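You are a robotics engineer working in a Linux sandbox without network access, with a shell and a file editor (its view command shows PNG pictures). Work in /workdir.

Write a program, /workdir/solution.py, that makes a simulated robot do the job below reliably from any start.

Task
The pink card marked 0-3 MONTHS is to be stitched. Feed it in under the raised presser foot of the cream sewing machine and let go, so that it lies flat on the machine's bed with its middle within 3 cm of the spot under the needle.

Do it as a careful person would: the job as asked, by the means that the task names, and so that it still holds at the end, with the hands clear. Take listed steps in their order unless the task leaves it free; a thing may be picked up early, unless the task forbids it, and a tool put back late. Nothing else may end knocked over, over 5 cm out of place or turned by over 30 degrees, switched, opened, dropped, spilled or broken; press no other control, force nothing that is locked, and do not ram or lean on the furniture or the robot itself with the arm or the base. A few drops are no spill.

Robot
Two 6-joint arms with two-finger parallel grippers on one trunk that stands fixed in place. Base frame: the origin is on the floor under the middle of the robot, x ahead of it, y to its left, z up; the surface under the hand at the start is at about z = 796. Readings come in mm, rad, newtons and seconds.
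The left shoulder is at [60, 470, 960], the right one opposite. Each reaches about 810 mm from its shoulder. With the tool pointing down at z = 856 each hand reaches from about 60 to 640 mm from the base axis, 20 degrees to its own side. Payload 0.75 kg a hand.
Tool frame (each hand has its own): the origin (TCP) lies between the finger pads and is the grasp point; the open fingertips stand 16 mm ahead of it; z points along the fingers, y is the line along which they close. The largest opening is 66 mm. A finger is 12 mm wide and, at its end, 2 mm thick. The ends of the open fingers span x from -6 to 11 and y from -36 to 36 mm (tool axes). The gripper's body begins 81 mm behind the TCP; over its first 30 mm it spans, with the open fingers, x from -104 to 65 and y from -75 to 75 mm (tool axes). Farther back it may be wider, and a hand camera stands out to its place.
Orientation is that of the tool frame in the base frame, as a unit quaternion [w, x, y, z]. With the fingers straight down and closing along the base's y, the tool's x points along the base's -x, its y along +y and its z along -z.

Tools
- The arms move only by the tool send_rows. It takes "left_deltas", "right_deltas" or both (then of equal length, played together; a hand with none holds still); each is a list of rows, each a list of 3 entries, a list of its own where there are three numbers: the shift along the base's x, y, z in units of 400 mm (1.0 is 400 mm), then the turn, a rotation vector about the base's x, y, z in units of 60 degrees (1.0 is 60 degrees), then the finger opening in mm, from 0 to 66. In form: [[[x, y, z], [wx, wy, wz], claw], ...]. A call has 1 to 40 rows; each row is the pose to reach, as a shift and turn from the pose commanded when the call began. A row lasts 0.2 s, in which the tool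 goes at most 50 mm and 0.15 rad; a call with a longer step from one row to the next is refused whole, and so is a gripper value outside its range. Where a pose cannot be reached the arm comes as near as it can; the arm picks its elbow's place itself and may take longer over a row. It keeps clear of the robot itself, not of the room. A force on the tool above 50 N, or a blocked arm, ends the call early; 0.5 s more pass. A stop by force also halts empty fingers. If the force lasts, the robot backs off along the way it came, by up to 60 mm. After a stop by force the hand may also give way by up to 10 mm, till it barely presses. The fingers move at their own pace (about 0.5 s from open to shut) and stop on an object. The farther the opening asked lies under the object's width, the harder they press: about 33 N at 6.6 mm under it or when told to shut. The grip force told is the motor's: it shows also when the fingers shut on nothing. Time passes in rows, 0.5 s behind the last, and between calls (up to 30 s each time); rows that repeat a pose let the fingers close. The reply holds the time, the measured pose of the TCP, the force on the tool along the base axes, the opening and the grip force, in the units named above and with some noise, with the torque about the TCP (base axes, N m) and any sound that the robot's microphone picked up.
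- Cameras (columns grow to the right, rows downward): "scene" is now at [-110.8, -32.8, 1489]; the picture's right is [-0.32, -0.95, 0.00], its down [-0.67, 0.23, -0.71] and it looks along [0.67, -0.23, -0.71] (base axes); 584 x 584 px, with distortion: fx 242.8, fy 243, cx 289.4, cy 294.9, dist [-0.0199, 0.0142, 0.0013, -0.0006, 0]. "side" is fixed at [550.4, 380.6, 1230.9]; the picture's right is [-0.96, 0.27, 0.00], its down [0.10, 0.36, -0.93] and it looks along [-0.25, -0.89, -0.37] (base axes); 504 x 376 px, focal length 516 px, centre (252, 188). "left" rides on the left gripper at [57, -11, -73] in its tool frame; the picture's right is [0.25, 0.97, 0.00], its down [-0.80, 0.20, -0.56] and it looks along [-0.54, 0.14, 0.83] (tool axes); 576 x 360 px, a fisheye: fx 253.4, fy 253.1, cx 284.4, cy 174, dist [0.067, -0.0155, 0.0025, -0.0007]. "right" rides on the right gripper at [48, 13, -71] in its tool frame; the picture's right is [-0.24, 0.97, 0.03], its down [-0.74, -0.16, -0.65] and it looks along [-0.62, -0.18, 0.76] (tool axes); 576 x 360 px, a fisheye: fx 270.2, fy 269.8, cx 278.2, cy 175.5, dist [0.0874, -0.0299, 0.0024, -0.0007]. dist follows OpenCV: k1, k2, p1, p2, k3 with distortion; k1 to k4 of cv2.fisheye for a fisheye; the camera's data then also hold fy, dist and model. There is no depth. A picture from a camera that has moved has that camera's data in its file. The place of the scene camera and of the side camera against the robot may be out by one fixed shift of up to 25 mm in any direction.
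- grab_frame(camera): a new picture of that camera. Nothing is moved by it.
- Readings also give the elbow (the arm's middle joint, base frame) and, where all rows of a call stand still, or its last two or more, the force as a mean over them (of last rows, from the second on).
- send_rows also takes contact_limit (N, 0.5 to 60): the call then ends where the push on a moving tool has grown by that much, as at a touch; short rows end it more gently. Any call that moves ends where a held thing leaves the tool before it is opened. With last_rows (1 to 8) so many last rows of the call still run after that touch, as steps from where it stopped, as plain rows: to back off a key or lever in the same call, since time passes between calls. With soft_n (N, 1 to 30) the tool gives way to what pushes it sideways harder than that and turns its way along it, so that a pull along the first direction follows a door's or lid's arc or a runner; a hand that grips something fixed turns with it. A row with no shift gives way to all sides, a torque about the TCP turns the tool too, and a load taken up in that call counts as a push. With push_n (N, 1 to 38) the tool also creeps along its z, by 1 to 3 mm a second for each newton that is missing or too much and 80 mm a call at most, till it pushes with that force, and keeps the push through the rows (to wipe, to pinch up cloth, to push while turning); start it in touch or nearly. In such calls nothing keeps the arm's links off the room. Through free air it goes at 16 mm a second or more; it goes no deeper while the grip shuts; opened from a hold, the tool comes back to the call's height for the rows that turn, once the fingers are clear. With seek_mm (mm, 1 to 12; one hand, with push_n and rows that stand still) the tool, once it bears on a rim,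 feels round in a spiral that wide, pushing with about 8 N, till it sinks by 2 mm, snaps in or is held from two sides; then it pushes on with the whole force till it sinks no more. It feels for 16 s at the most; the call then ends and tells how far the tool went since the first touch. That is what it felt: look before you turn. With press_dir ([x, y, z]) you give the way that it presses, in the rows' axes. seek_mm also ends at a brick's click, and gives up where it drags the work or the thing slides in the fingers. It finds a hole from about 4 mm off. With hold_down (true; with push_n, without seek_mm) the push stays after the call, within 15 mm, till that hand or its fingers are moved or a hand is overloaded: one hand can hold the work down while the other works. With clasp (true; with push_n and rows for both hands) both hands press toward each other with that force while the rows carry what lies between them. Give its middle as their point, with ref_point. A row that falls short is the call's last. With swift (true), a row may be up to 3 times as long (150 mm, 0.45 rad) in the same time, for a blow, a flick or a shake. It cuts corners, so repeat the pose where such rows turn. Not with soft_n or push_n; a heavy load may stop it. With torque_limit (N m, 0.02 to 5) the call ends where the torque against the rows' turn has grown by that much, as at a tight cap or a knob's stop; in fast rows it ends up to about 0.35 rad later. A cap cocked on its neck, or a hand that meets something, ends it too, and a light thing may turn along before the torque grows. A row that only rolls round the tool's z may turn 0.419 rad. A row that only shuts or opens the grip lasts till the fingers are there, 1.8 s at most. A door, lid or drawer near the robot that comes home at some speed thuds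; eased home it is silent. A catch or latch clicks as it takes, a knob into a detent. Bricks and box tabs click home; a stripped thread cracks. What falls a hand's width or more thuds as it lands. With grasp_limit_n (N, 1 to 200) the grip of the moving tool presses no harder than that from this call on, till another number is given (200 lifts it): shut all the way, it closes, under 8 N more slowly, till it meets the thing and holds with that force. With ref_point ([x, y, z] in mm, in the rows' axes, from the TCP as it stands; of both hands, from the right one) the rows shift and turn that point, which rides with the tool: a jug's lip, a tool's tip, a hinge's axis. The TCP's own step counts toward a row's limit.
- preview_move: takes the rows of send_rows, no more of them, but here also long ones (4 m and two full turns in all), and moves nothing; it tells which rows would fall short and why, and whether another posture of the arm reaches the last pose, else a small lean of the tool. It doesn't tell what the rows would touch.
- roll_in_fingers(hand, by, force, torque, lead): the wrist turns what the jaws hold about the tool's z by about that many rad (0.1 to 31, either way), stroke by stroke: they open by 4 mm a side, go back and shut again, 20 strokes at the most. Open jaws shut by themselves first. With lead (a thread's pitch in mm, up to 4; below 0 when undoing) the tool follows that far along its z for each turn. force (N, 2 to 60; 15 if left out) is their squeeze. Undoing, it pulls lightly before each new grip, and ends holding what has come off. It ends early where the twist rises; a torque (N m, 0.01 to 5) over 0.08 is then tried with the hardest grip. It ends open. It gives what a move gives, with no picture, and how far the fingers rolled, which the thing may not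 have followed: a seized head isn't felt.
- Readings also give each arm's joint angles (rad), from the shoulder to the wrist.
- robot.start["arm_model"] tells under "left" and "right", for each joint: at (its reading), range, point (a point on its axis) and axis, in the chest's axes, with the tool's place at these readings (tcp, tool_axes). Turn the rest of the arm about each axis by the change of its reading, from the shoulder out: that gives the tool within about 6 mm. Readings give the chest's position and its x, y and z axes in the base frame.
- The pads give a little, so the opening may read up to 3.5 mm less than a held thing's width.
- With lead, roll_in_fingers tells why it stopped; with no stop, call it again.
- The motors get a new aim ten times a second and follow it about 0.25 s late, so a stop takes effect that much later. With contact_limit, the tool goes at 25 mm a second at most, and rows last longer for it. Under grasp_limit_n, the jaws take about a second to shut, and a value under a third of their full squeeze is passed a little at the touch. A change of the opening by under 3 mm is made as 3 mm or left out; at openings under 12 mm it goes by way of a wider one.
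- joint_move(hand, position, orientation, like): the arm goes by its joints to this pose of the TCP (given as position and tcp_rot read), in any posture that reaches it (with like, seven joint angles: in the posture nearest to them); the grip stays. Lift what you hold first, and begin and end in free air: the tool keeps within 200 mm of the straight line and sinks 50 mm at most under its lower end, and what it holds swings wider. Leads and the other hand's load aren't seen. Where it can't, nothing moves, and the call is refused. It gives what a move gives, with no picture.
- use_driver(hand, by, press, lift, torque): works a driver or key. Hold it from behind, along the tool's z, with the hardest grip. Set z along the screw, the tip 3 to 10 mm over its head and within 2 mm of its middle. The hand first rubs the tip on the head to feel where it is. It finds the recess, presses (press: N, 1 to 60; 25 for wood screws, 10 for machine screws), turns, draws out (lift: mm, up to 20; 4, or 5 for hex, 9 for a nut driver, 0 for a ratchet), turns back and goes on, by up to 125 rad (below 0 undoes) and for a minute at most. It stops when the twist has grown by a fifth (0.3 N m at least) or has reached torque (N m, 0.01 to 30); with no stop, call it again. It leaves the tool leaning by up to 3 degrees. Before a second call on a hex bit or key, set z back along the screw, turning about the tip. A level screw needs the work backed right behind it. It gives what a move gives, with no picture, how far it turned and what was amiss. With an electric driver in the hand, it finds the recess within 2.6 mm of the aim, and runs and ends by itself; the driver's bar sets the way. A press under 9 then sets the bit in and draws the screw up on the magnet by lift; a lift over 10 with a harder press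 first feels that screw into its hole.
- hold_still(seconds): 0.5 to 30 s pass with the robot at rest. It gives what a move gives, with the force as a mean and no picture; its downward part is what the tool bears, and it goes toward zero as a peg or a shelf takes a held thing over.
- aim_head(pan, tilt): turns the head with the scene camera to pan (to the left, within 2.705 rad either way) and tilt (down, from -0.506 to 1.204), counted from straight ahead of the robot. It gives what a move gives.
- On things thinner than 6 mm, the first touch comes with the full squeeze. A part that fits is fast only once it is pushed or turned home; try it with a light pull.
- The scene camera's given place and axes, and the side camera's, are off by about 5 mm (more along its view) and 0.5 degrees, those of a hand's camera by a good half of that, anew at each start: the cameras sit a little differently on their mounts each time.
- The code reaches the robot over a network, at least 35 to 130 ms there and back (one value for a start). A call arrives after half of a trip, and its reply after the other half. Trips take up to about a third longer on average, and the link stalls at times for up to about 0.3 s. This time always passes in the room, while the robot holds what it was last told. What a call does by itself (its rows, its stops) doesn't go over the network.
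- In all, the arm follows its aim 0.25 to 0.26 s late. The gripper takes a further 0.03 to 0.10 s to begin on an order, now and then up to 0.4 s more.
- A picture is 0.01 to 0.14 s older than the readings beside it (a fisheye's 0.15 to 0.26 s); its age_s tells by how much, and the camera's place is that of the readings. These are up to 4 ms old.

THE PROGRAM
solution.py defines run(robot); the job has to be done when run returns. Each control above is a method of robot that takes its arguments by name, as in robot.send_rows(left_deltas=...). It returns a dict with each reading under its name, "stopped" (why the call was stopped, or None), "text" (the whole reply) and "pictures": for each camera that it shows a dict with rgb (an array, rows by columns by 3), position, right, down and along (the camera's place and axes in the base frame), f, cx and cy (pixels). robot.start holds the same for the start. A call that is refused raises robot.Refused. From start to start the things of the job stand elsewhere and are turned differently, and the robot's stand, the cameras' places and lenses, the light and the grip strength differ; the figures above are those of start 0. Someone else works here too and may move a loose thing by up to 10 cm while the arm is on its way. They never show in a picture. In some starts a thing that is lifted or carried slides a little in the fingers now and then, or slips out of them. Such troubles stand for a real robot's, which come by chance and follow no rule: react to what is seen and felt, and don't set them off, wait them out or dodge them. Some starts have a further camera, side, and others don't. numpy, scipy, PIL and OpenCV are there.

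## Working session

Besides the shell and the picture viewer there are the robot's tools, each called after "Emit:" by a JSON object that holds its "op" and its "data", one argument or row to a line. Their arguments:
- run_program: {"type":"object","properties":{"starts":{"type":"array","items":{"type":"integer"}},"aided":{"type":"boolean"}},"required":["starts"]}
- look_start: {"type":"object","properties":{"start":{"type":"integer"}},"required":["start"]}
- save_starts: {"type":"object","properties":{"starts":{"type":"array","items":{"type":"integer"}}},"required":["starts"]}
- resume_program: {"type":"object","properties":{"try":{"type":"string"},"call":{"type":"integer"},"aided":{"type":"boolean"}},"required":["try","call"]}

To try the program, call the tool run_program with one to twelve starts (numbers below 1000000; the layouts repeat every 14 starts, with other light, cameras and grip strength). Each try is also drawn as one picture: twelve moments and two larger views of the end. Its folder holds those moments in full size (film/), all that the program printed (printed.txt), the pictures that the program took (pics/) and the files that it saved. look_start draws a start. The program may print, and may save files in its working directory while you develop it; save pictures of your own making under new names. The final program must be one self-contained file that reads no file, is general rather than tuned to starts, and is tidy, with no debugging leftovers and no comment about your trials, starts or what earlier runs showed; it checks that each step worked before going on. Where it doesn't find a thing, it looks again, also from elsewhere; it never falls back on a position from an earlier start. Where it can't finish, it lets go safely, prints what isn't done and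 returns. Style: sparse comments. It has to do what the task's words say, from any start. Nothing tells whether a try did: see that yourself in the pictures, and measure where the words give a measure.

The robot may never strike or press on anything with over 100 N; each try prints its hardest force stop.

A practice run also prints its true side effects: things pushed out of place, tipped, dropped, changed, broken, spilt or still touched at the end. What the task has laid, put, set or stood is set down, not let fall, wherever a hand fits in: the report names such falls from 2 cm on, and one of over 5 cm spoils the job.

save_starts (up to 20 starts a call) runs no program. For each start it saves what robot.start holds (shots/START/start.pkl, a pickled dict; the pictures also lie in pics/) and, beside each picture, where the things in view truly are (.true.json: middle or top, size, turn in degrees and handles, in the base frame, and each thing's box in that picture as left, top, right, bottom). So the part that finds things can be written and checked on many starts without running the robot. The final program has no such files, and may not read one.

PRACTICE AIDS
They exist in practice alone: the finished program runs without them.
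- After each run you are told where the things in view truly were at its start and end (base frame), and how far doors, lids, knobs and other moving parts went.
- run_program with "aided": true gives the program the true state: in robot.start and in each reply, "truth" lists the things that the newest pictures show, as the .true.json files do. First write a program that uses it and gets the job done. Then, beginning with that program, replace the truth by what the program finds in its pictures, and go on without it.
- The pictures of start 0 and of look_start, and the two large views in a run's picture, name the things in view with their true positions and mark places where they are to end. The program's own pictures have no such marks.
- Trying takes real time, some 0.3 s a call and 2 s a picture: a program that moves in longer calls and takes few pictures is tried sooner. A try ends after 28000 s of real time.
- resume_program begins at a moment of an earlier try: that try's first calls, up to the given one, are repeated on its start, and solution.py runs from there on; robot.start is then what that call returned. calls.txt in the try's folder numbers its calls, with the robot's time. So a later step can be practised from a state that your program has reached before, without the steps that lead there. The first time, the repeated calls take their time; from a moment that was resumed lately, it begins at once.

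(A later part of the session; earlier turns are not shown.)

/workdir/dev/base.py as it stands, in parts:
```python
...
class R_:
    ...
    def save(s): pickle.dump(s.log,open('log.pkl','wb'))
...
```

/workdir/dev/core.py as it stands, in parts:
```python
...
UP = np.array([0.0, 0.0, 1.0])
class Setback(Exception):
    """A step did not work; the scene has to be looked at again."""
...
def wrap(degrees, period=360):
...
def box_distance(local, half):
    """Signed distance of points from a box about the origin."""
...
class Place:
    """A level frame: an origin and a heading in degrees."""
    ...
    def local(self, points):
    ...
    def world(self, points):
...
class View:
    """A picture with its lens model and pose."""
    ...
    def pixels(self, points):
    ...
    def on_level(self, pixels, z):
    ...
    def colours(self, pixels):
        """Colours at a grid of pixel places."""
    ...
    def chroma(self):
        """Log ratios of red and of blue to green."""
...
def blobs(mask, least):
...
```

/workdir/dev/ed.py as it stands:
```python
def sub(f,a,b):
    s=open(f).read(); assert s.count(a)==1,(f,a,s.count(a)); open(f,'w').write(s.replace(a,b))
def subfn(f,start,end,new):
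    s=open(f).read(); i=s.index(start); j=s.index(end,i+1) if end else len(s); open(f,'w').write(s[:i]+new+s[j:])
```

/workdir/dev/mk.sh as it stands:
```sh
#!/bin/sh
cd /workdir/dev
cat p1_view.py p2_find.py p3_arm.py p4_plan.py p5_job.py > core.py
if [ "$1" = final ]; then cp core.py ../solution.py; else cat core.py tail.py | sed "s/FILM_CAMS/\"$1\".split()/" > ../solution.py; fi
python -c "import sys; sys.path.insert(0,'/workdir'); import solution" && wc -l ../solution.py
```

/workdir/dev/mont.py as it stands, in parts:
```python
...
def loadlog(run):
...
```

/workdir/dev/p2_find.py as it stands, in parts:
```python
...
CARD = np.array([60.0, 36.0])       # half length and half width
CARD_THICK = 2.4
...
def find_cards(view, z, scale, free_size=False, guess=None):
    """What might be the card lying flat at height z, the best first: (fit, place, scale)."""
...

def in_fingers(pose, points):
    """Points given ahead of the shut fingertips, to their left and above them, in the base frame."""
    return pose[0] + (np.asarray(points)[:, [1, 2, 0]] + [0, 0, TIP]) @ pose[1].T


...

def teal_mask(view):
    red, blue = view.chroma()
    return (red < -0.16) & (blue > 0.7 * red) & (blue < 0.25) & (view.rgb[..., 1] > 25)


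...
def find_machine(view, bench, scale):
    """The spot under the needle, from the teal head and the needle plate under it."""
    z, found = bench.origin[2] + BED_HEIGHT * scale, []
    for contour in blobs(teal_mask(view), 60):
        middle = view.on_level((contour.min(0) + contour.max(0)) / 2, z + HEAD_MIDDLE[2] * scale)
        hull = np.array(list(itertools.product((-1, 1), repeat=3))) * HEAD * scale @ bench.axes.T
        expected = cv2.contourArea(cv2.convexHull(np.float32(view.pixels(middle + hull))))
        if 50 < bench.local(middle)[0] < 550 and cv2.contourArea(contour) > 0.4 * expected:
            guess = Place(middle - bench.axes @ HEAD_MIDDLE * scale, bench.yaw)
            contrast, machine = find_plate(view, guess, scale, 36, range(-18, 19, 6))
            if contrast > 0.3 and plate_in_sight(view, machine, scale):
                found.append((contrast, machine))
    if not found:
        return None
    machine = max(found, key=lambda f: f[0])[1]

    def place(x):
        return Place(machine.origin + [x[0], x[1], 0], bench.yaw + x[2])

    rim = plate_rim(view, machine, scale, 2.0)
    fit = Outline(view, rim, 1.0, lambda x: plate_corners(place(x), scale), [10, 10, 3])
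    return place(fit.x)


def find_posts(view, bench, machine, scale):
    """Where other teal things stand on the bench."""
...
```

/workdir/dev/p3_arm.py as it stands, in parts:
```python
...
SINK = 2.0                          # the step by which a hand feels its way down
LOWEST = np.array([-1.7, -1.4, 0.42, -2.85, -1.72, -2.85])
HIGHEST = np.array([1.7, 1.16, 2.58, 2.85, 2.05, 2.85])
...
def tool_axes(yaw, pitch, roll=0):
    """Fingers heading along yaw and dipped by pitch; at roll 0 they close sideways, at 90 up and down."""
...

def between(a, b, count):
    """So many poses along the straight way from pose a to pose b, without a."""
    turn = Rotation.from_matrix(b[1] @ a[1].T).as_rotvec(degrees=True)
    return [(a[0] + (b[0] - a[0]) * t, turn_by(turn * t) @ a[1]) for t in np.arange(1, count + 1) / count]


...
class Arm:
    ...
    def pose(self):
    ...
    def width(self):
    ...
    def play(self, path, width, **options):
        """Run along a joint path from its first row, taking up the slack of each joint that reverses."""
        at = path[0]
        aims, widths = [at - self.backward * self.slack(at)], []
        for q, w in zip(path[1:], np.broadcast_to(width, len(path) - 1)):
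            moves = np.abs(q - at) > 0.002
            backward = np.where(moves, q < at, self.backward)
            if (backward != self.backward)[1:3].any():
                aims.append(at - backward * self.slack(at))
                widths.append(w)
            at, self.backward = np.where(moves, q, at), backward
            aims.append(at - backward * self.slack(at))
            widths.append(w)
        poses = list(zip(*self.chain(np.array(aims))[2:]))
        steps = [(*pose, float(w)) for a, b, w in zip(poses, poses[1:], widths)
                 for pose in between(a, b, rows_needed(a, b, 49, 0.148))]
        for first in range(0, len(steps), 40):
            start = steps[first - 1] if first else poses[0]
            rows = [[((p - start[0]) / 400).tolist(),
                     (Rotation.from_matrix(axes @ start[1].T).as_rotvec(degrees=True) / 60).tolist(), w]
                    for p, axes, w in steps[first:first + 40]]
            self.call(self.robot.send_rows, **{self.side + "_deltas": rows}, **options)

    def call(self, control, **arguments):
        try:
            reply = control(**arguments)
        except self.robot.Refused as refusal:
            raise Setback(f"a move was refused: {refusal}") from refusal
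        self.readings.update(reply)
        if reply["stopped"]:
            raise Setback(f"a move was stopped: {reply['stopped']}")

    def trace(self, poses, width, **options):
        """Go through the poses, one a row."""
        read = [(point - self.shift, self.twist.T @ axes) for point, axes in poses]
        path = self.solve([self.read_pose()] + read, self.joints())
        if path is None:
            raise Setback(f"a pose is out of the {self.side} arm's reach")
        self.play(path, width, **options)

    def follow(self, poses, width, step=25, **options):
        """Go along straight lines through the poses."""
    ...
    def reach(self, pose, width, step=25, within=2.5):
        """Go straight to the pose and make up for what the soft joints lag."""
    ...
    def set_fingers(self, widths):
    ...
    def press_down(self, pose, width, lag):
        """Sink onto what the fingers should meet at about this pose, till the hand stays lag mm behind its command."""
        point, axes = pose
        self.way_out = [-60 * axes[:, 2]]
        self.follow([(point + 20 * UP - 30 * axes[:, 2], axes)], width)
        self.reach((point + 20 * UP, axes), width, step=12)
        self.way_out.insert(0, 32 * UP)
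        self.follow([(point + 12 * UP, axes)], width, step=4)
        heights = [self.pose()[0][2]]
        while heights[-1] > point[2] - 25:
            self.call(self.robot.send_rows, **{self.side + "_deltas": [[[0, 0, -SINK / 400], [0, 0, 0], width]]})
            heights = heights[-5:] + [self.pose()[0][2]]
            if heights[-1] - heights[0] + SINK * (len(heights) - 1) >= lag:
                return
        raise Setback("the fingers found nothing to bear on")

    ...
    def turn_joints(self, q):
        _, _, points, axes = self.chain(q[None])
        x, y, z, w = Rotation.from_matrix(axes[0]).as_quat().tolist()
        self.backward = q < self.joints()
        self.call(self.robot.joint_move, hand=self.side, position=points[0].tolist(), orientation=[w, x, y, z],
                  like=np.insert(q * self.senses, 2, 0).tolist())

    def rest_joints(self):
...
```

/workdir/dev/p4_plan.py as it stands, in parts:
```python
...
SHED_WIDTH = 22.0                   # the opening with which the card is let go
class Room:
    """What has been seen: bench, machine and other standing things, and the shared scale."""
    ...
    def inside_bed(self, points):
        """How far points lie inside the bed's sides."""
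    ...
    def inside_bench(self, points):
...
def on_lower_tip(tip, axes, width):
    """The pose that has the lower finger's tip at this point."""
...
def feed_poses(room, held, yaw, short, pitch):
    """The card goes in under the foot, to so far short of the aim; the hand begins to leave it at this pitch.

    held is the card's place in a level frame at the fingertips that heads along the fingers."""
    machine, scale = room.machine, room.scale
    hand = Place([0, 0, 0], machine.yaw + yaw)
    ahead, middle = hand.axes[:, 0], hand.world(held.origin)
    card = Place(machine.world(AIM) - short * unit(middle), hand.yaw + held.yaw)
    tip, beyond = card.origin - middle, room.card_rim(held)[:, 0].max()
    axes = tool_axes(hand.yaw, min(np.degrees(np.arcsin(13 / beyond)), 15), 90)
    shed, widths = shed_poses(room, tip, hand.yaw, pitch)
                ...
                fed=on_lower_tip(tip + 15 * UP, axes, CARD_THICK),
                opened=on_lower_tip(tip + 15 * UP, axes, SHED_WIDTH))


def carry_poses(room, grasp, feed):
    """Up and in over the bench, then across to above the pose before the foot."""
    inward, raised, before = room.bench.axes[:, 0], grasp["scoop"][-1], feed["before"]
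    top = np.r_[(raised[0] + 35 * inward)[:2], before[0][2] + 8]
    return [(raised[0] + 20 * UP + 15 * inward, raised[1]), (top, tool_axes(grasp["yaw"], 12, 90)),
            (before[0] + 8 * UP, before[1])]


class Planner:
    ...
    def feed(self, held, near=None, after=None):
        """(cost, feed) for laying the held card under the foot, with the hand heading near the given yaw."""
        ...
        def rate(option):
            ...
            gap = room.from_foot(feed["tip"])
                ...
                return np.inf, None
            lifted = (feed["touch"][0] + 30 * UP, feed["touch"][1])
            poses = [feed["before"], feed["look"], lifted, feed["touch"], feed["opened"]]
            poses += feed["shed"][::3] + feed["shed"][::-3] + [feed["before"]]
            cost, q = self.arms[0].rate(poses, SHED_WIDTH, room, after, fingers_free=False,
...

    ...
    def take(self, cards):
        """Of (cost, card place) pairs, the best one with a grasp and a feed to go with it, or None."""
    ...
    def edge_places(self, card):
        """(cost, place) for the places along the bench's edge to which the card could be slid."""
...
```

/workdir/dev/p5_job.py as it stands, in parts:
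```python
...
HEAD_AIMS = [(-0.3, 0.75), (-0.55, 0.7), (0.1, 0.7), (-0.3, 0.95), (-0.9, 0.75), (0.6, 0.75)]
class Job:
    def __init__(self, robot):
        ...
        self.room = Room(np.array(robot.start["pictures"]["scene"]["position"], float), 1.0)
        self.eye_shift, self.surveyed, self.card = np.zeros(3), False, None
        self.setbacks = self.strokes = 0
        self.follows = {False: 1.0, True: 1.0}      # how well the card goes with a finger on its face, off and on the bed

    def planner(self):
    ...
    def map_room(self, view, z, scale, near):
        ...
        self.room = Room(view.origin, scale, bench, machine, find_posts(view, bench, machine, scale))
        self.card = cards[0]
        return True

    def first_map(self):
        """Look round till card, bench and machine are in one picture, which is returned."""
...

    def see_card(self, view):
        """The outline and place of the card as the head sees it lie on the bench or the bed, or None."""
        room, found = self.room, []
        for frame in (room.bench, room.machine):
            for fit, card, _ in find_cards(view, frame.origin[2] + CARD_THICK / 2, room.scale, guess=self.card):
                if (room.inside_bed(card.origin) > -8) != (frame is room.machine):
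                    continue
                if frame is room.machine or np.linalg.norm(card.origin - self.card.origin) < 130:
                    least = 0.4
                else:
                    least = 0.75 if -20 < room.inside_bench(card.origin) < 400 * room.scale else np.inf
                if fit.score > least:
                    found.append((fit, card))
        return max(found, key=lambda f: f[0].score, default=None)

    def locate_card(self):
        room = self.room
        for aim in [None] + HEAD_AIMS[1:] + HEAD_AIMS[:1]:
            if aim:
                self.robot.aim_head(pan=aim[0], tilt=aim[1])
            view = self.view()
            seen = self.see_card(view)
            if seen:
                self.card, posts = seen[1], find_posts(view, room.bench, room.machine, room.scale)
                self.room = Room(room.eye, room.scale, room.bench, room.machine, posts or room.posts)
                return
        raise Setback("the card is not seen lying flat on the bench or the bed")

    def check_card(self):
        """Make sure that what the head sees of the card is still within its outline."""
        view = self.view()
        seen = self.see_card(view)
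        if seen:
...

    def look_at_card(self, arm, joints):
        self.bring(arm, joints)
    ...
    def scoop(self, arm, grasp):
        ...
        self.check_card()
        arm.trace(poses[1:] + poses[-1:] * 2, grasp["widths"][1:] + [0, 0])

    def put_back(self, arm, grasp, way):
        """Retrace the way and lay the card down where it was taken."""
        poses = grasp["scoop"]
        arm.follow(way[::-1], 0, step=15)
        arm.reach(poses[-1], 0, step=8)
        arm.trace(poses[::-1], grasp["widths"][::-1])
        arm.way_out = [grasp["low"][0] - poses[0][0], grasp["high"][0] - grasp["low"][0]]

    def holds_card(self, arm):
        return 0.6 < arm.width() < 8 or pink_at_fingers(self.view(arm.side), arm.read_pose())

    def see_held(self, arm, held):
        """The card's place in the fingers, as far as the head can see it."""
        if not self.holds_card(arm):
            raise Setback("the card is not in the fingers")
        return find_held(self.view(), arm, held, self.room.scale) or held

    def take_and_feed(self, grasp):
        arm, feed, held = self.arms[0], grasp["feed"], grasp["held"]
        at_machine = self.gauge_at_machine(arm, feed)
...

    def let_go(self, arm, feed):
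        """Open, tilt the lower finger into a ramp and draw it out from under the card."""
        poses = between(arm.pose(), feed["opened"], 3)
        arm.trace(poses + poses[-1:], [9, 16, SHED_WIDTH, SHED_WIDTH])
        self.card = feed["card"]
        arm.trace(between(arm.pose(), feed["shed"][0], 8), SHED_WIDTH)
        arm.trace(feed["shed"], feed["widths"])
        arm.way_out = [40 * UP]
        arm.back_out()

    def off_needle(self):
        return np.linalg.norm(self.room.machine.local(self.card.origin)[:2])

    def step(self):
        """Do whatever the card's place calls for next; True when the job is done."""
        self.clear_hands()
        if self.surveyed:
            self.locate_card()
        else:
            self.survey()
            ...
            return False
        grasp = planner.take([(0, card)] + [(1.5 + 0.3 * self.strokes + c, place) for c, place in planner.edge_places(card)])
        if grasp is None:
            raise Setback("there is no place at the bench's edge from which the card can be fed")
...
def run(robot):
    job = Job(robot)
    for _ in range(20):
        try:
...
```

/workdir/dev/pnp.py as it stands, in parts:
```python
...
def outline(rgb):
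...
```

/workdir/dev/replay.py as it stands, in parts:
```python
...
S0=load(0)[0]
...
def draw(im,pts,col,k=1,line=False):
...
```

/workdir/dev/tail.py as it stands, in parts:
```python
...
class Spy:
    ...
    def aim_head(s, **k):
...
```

```bash
cd /workdir/dev; mkdir -p bak4; cp p*.py tail.py bak4/; python - <<'E'
from ed import *
f='p2_find.py'
sub(f,'''def teal_mask(view):
    red, blue = view.chroma()
    return (red < -0.16) & (blue > 0.7 * red) & (blue < 0.25) & (view.rgb[..., 1] > 25)
''','''def teal_blobs(view, ease):
    red, blue = view.chroma()
    return blobs((red < ease - 0.16) & (blue > 0.7 * red - ease) & (blue < 0.25) & (view.rgb[..., 1] > 25), 60)
''')
sub(f,'''    for contour in blobs(teal_mask(view), 60):
        middle =''','''    for contour in [blob for ease in (-0.1, 0, 0.06, 0.12) for blob in teal_blobs(view, ease)]:
        middle =''')
sub(f,"cv2.contourArea(contour) > 0.4 * expected:","0.35 < cv2.contourArea(contour) / expected < 1.6:")
sub(f,'''    for contour in blobs(teal_mask(view), 60):
        cover''','''    for contour in teal_blobs(view, 0.03):
        cover''')
sub(f,'''def in_fingers(pose, points):''','''def strayed_share(before, now, card, scale):
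    """How much of the card's colour newly shows round its outline, as a share of its face."""
    span = np.arange(-170.0, 171, 3)
    grid = np.dstack([*np.meshgrid(span, span), np.zeros((len(span),) * 2)])
    outside = box_distance(grid[..., :2], CARD * scale)
    old, new = (np.log(cv2.GaussianBlur(view.colours(view.pixels(card.world(grid))), (0, 0), 1) + 8)
                for view in (before, now))

    def alike(log, within):
        red, green, blue = np.moveaxis(log - np.median(old[outside < -6], axis=0), -1, 0)
        return (red - green > -within) & (np.abs(blue - green) < within) & (red > -0.7)

    return np.sum(alike(new, 0.12) & ~alike(old, 0.17) & (outside > 9)) / np.sum(outside < 0)


def in_fingers(pose, points):''')

f='p3_arm.py'
sub(f,"LOWEST =","SAG = 10.0                          # how far a hand hangs below its command\nLOWEST =")
sub(f,'''            self.call(self.robot.send_rows, **{self.side + "_deltas": rows}, **options)
''','''            self.send(rows, **options)
''')
subfn(f,"    def call(self","    def trace(self",'''    def call(self, control, **arguments):
        """Run a control and take its readings; gives why it was stopped, if it was."""
        try:
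            self.readings.update(control(**arguments))
        except self.robot.Refused as refusal:
            raise Setback(f"a move was refused: {refusal}") from refusal
        return self.readings["stopped"]

    def send(self, rows, **options):
        deltas = self.side + "_deltas"
        stopped = self.call(self.robot.send_rows, **{deltas: rows}, **options)
        if stopped:
            # A stop sets the command to the measured pose, from which the arm would sag anew.
            self.call(self.robot.send_rows, **{deltas: [[[0, 0, SAG / 400], [0, 0, 0], min(rows[0][2], self.width())]]})
            raise Setback(f"a move was {stopped}")

''')
sub(f,'''self.call(self.robot.send_rows, **{self.side + "_deltas": [[[0, 0, -SINK / 400], [0, 0, 0], width]]})''','''self.send([[[0, 0, -SINK / 400], [0, 0, 0], width]])''')
sub(f,'''        self.call(self.robot.joint_move, hand=self.side, position=points[0].tolist(), orientation=[w, x, y, z],
                  like=np.insert(q * self.senses, 2, 0).tolist())
''','''        if self.call(self.robot.joint_move, hand=self.side, position=points[0].tolist(), orientation=[w, x, y, z],
                     like=np.insert(q * self.senses, 2, 0).tolist()):
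            raise Setback(f"the {self.side} arm was stopped on its way")
''')
sub(f,'raise Setback(f"a move was {stopped}")','raise Setback(f"a move ended early: {stopped}")')

f='p5_job.py'
sub(f,'''        self.eye_shift, self.surveyed, self.card = np.zeros(3), False, None
        self.setbacks = self.strokes = 0
        self.follows = {False: 1.0, True: 1.0}      # how well the card goes with a finger on its face, off and on the bed
''','''        self.eye_shift, self.surveyed = np.zeros(3), False
        self.card = self.card_view = None
        self.setbacks = self.strokes = 0
        self.follows = {False: 1.0, True: 1.0}      # how well the card goes with a finger on it, off and on the bed
''')
sub(f,"        self.card = cards[0]\n","        self.card, self.card_view = cards[0], view\n")
subfn(f,"    def see_card(self","    def look_at_card",'''    def see_card(self, view):
        """Where the head sees the card lie on the bench or the bed, or None."""
        room, found = self.room, []
        for frame in (room.bench, room.machine):
            for fit, card, _ in find_cards(view, frame.origin[2] + CARD_THICK / 2, room.scale, guess=self.card):
                over_bed = room.inside_bed(view.on_level(view.pixels(card.origin), room.machine.origin[2])) > -8
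                expected = over_bed or np.linalg.norm(card.origin - self.card.origin) < 130
                if (over_bed == (frame is room.machine) and -20 < room.inside_bench(card.origin) < 450 * room.scale
                        and fit.score > (0.4 if expected else 0.75)):
                    found.append((fit.score, card))
        return max(found, key=lambda f: f[0], default=(0, None))[1]

    def locate_card(self):
        room = self.room
        for aim in [None] + HEAD_AIMS[1:] + HEAD_AIMS[:1]:
            if aim:
                self.robot.aim_head(pan=aim[0], tilt=aim[1])
            view = self.view()
            card = self.see_card(view)
            if card:
                posts = find_posts(view, room.bench, room.machine, room.scale)
                self.room = Room(room.eye, room.scale, room.bench, room.machine, posts or room.posts)
                self.card, self.card_view = card, view
                return
        raise Setback("the card is not seen lying flat on the bench or the bed")

    def check_card(self):
        """Make sure that what the head sees of the card is still within its outline."""
        if strayed_share(self.card_view, self.view(), self.card, self.room.scale) > 0.04:
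            raise Setback("the card has been moved")

''')
subfn(f,"        arm.trace(poses[1:] + poses[-1:] * 2","    def holds_card",'''        try:
            arm.trace(poses[1:] + poses[-1:] * 2, grasp["widths"][1:] + [0, 0])
        except Setback:
            self.undo_scoop(arm, grasp)
            raise

    def undo_scoop(self, arm, grasp):
        poses, widths = grasp["scoop"], grasp["widths"]
        done = sum(width >= arm.width() for width in widths)
        arm.way_out = [grasp["low"][0] - poses[0][0], grasp["high"][0] - grasp["low"][0]]
        arm.trace(poses[:done][::-1], widths[:done][::-1])

    def put_back(self, arm, grasp, way):
        """Retrace the way and lay the card down where it was taken."""
        first = grasp["scoop"][-1]
        gone = np.linalg.norm(arm.pose()[0] - first[0])
        arm.follow([pose for pose in way[:0:-1] if np.linalg.norm(pose[0] - first[0]) < gone] + way[:1], 0, step=15)
        arm.reach(first, 0, step=8)
        self.undo_scoop(arm, grasp)

''')
E
grep -n "def take_and_feed" -A45 p5_job.py | head -5
```

```text
225:    def take_and_feed(self, grasp):
226-        arm, feed, held = self.arms[0], grasp["feed"], grasp["held"]
227-        at_machine = self.gauge_at_machine(arm, feed)
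228-        self.look_at_card(arm, grasp["joints"])
229-        at_bench = arm.shift, arm.twist
```

```bash
cd /workdir/dev; python - <<'E'
from ed import *
f='p5_job.py'
subfn(f,"    def let_go(self","    def off_needle",'''    def let_go(self, arm, feed):
        """Open, tilt the lower finger into a ramp and draw it out from under the card."""
        self.card, poses, widths = feed["card"], feed["shed"], feed["widths"]
        for _ in range(4):
            opening = np.maximum(np.repeat(np.linspace(8, SHED_WIDTH, 4), 2), arm.width())
            try:
                arm.set_fingers(opening[:1])
                arm.trace(between(arm.pose(), poses[0], len(opening)), opening)
                arm.trace(poses, widths)
            except Setback:
                nearest = np.argmin([np.linalg.norm(point - arm.pose()[0]) for point, _ in poses[:-2] or poses[:1]])
                first = min(nearest + 2, len(poses) - 1)
                poses, widths = [(point + 3 * UP, axes) for point, axes in poses[first:]], widths[first:]
            else:
                arm.way_out = [40 * UP]
                return
        raise Setback("the fingers could not be drawn out from under the card")

''')
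sub(f,'''                nearest = np.argmin([np.linalg.norm(point - arm.pose()[0]) for point, _ in poses[:-2] or poses[:1]])
''','''                nearest = np.argmin([np.linalg.norm(point - arm.pose()[0]) for point, _ in poses])
''')
sub(f,'''        grasp = planner.take([(0, card)] + [(1.5 + 0.3 * self.strokes + c, place) for c, place in planner.edge_places(card)])
''','''        places = [(1.5 + 0.3 * self.strokes + cost, place) for cost, place in planner.edge_places(card)]
        grasp = planner.take([(0, card)] + places)
''')
sub(f,"for _ in range(20):","for _ in range(36):")
f='p4_plan.py'
sub(f,''',
                opened=on_lower_tip(tip + 15 * UP, axes, SHED_WIDTH))''',")")
sub(f,'''            lifted = (feed["touch"][0] + 30 * UP, feed["touch"][1])
            poses = [feed["before"], feed["look"], lifted, feed["touch"], feed["opened"]]
''','''            poses = [feed["before"], feed["look"], raised(feed["touch"], 30), feed["touch"], raised(feed["fed"], 10)]
''')
sub(f,'''    inward, raised, before = room.bench.axes[:, 0], grasp["scoop"][-1], feed["before"]
    top = np.r_[(raised[0] + 35 * inward)[:2], before[0][2] + 8]
    return [(raised[0] + 20 * UP + 15 * inward, raised[1]), (top, tool_axes(grasp["yaw"], 12, 90)),
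            (before[0] + 8 * UP, before[1])]
''','''    inward, (point, axes), over = room.bench.axes[:, 0], grasp["scoop"][-1], raised(feed["before"], 8)
    top = np.r_[(point + 35 * inward)[:2], over[0][2]]
    return [(point + 20 * UP + 15 * inward, axes), (top, tool_axes(grasp["yaw"], 12, 90)), over]
''')
f='p3_arm.py'
sub(f,'''def between(a, b, count):''','''def raised(pose, height):
    return pose[0] + height * UP, pose[1]


def between(a, b, count):''')
sub(f,"self.reach((point + 20 * UP, axes), width, step=12)","self.reach(raised(pose, 20), width, step=12)")
sub(f,"self.follow([(point + 12 * UP, axes)], width, step=4)","self.follow([raised(pose, 12)], width, step=4)")
sub('p5_job.py',"[(point + 3 * UP, axes) for point, axes in poses[first:]]","[raised(pose, 3) for pose in poses[first:]]")
E
./mk.sh ""
cat > t_map.py <<'E'
exec(open('replay.py').read())
import os,sys,time
class F2:
    Refused=ValueError
    def __init__(s,st): s.start=st; s.n=0
    def aim_head(s,**k):
        s.n+=1
        if s.n>1: raise Setback('first aim failed')
    def grab_frame(s,camera): return dict(pictures={camera:s.start['pictures'][camera]})
import glob
for run in sorted(r for a in sys.argv[1:] for r in glob.glob('/workdir/runs/'+a)):
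    run=run.split('/')[-1]
    try: L=loadlog(run)
    except Exception: continue
    if L[0]['by']!='first_map': continue
    T=L[0]['T'];s=dict(S0,pictures=dict(scene=L[0]['pic']))
    b=T['sewing machine bed'];sc=b['size'][0]/160.7;c=T['store card']
    M=Place(Place(b['top'],b['yaw']+90).world(np.array([-1.6,18.8,0])*sc),b['yaw']+90)
    j=Job(F2(s));t=time.time()
    try: j.first_map()
    except Setback as e: print(run,e);continue
    r=j.room;tr=lambda X:M.local(np.array(c['centre'])+(X-j.card.origin)*sc/r.scale)
    print(run,'s %.3f'%(r.scale/sc),tr(r.machine.origin),round(wrap(r.machine.yaw-M.yaw),1),[tr(p.origin)[:2].round() for p in r.posts],'%.1fs'%(time.time()-t))
E
python t_map.py '016*' '019*' '02[34]*'
```

```text
1481 ../solution.py
016_start0 s 1.002 [-4.4  3.6 -0.5] 0.1 [array([ 97., 235.])] 2.0s
016_start1 s 0.992 [ 7.2 -8.5 -1.1] 0.5 [array([161., 292.])] 1.3s
016_start3 s 1.005 [-2.7  0.9 -0.3] 0.5 [array([-139.,  622.]), array([-148.,  825.]), array([-102.,  667.]), array([122., 210.])] 1.4s
016_start4 s 1.001 [-0.1 -1.7 -0.5] 0.2 [array([115., 233.])] 1.4s
019_start3 s 1.005 [-2.7  0.9 -0.3] 0.7 [array([-140.,  625.]), array([-151.,  829.]), array([-107.,  674.]), array([123., 200.])] 1.4s
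019_start4 s 1.002 [-0.3 -1.  -0.5] 0.3 [array([115., 228.])] 1.5s
019_start5 s 0.980 [ 3.2 -5.2  0.3] 0.1 [array([199., 243.])] 1.4s
019_start6 s 0.989 [ 0.  -1.6 -0.3] -0.1 [array([144., 294.])] 1.3s
019_start7 s 0.998 [-7.3  7.4 -0.1] 0.9 [array([219., 267.])] 1.8s
019_start8 s 0.996 [ 1.  -2.6 -0.5] -0.3 [array([175., 228.])] 1.5s
023_start10 s 1.001 [ 1.8 -4.1 -0.3] -0.4 [array([132., 308.])] 1.4s
023_start11 s 1.006 [-1.3  4.7 -0.7] -0.7 [array([121., 292.])] 1.8s
023_start13 s 0.988 [ 4.  -3.  -0.3] 0.8 [array([214., 201.]), array([355., 174.])] 1.8s
023_start3 s 1.005 [-2.6  0.9 -0.3] 0.7 [array([-140.,  625.]), array([-151.,  829.]), array([-107.,  674.]), array([123., 200.])] 1.5s
023_start7 s 0.999 [-7.   7.5 -0.1] 1.3 [array([218., 270.])] 1.8s
023_start9 s 1.015 [-4.   4.  -0.4] 0.3 [array([-130.,  745.]), array([ 83., 255.])] 1.5s
024_start42 s 0.995 [-1.9 -2.4 -0.5] -0.1 [array([105., 230.]), array([193., 210.])] 1.9s
024_start43 s 0.981 [  5.1 -12.4  -1.1] -0.7 [array([170., 299.])] 1.3s
024_start44 s 0.992 [-2.3 -0.  -0.1] 0.3 [array([108., 268.])] 2.4s
024_start46 s 1.001 [ 2.9 -1.3 -0.5] 0.1 [array([-139.,  726.]), array([-130.,  549.]), array([112., 236.])] 1.4s
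024_start47 s 0.990 [ 3.1 -3.1  0.3] 0.3 [array([202., 237.])] 1.3s
024_start48 s 0.993 [-0.7  0.2 -0.3] 0.3 [array([139., 289.])] 1.7s
024_start50 s 0.998 [ 0.5 -1.3 -0.5] -0.2 [array([173., 226.])] 2.1s
024_start54 s 1.001 [-1.9 -1.2  0.5] -0.5 [array([171., 239.])] 1.6s
```

```bash
cd /workdir/dev; cat > t_posts.py <<'E'
exec(open('replay.py').read())
import sys,glob
ims=[]
for run in sys.argv[1:]:
    L=loadlog(run);l=L[0];view=View(l['pic']);im=cv2.resize(np.uint8(view.rgb),None,fx=2,fy=2,interpolation=1)
    for e,col in ((0.03,(255,0,0)),(0,(255,255,0))):
        for c in teal_blobs(view,e): draw(im,c,col,2,True)
    ims.append(im[300:800,0:800])
from PIL import Image
Image.fromarray(np.vstack([np.hstack(ims[:2]),np.hstack(ims[2:4])])).save('/workdir/m1.png')
E
python t_posts.py 023_start3 024_start46 023_start13 023_start9
```

```text
(no output)
```

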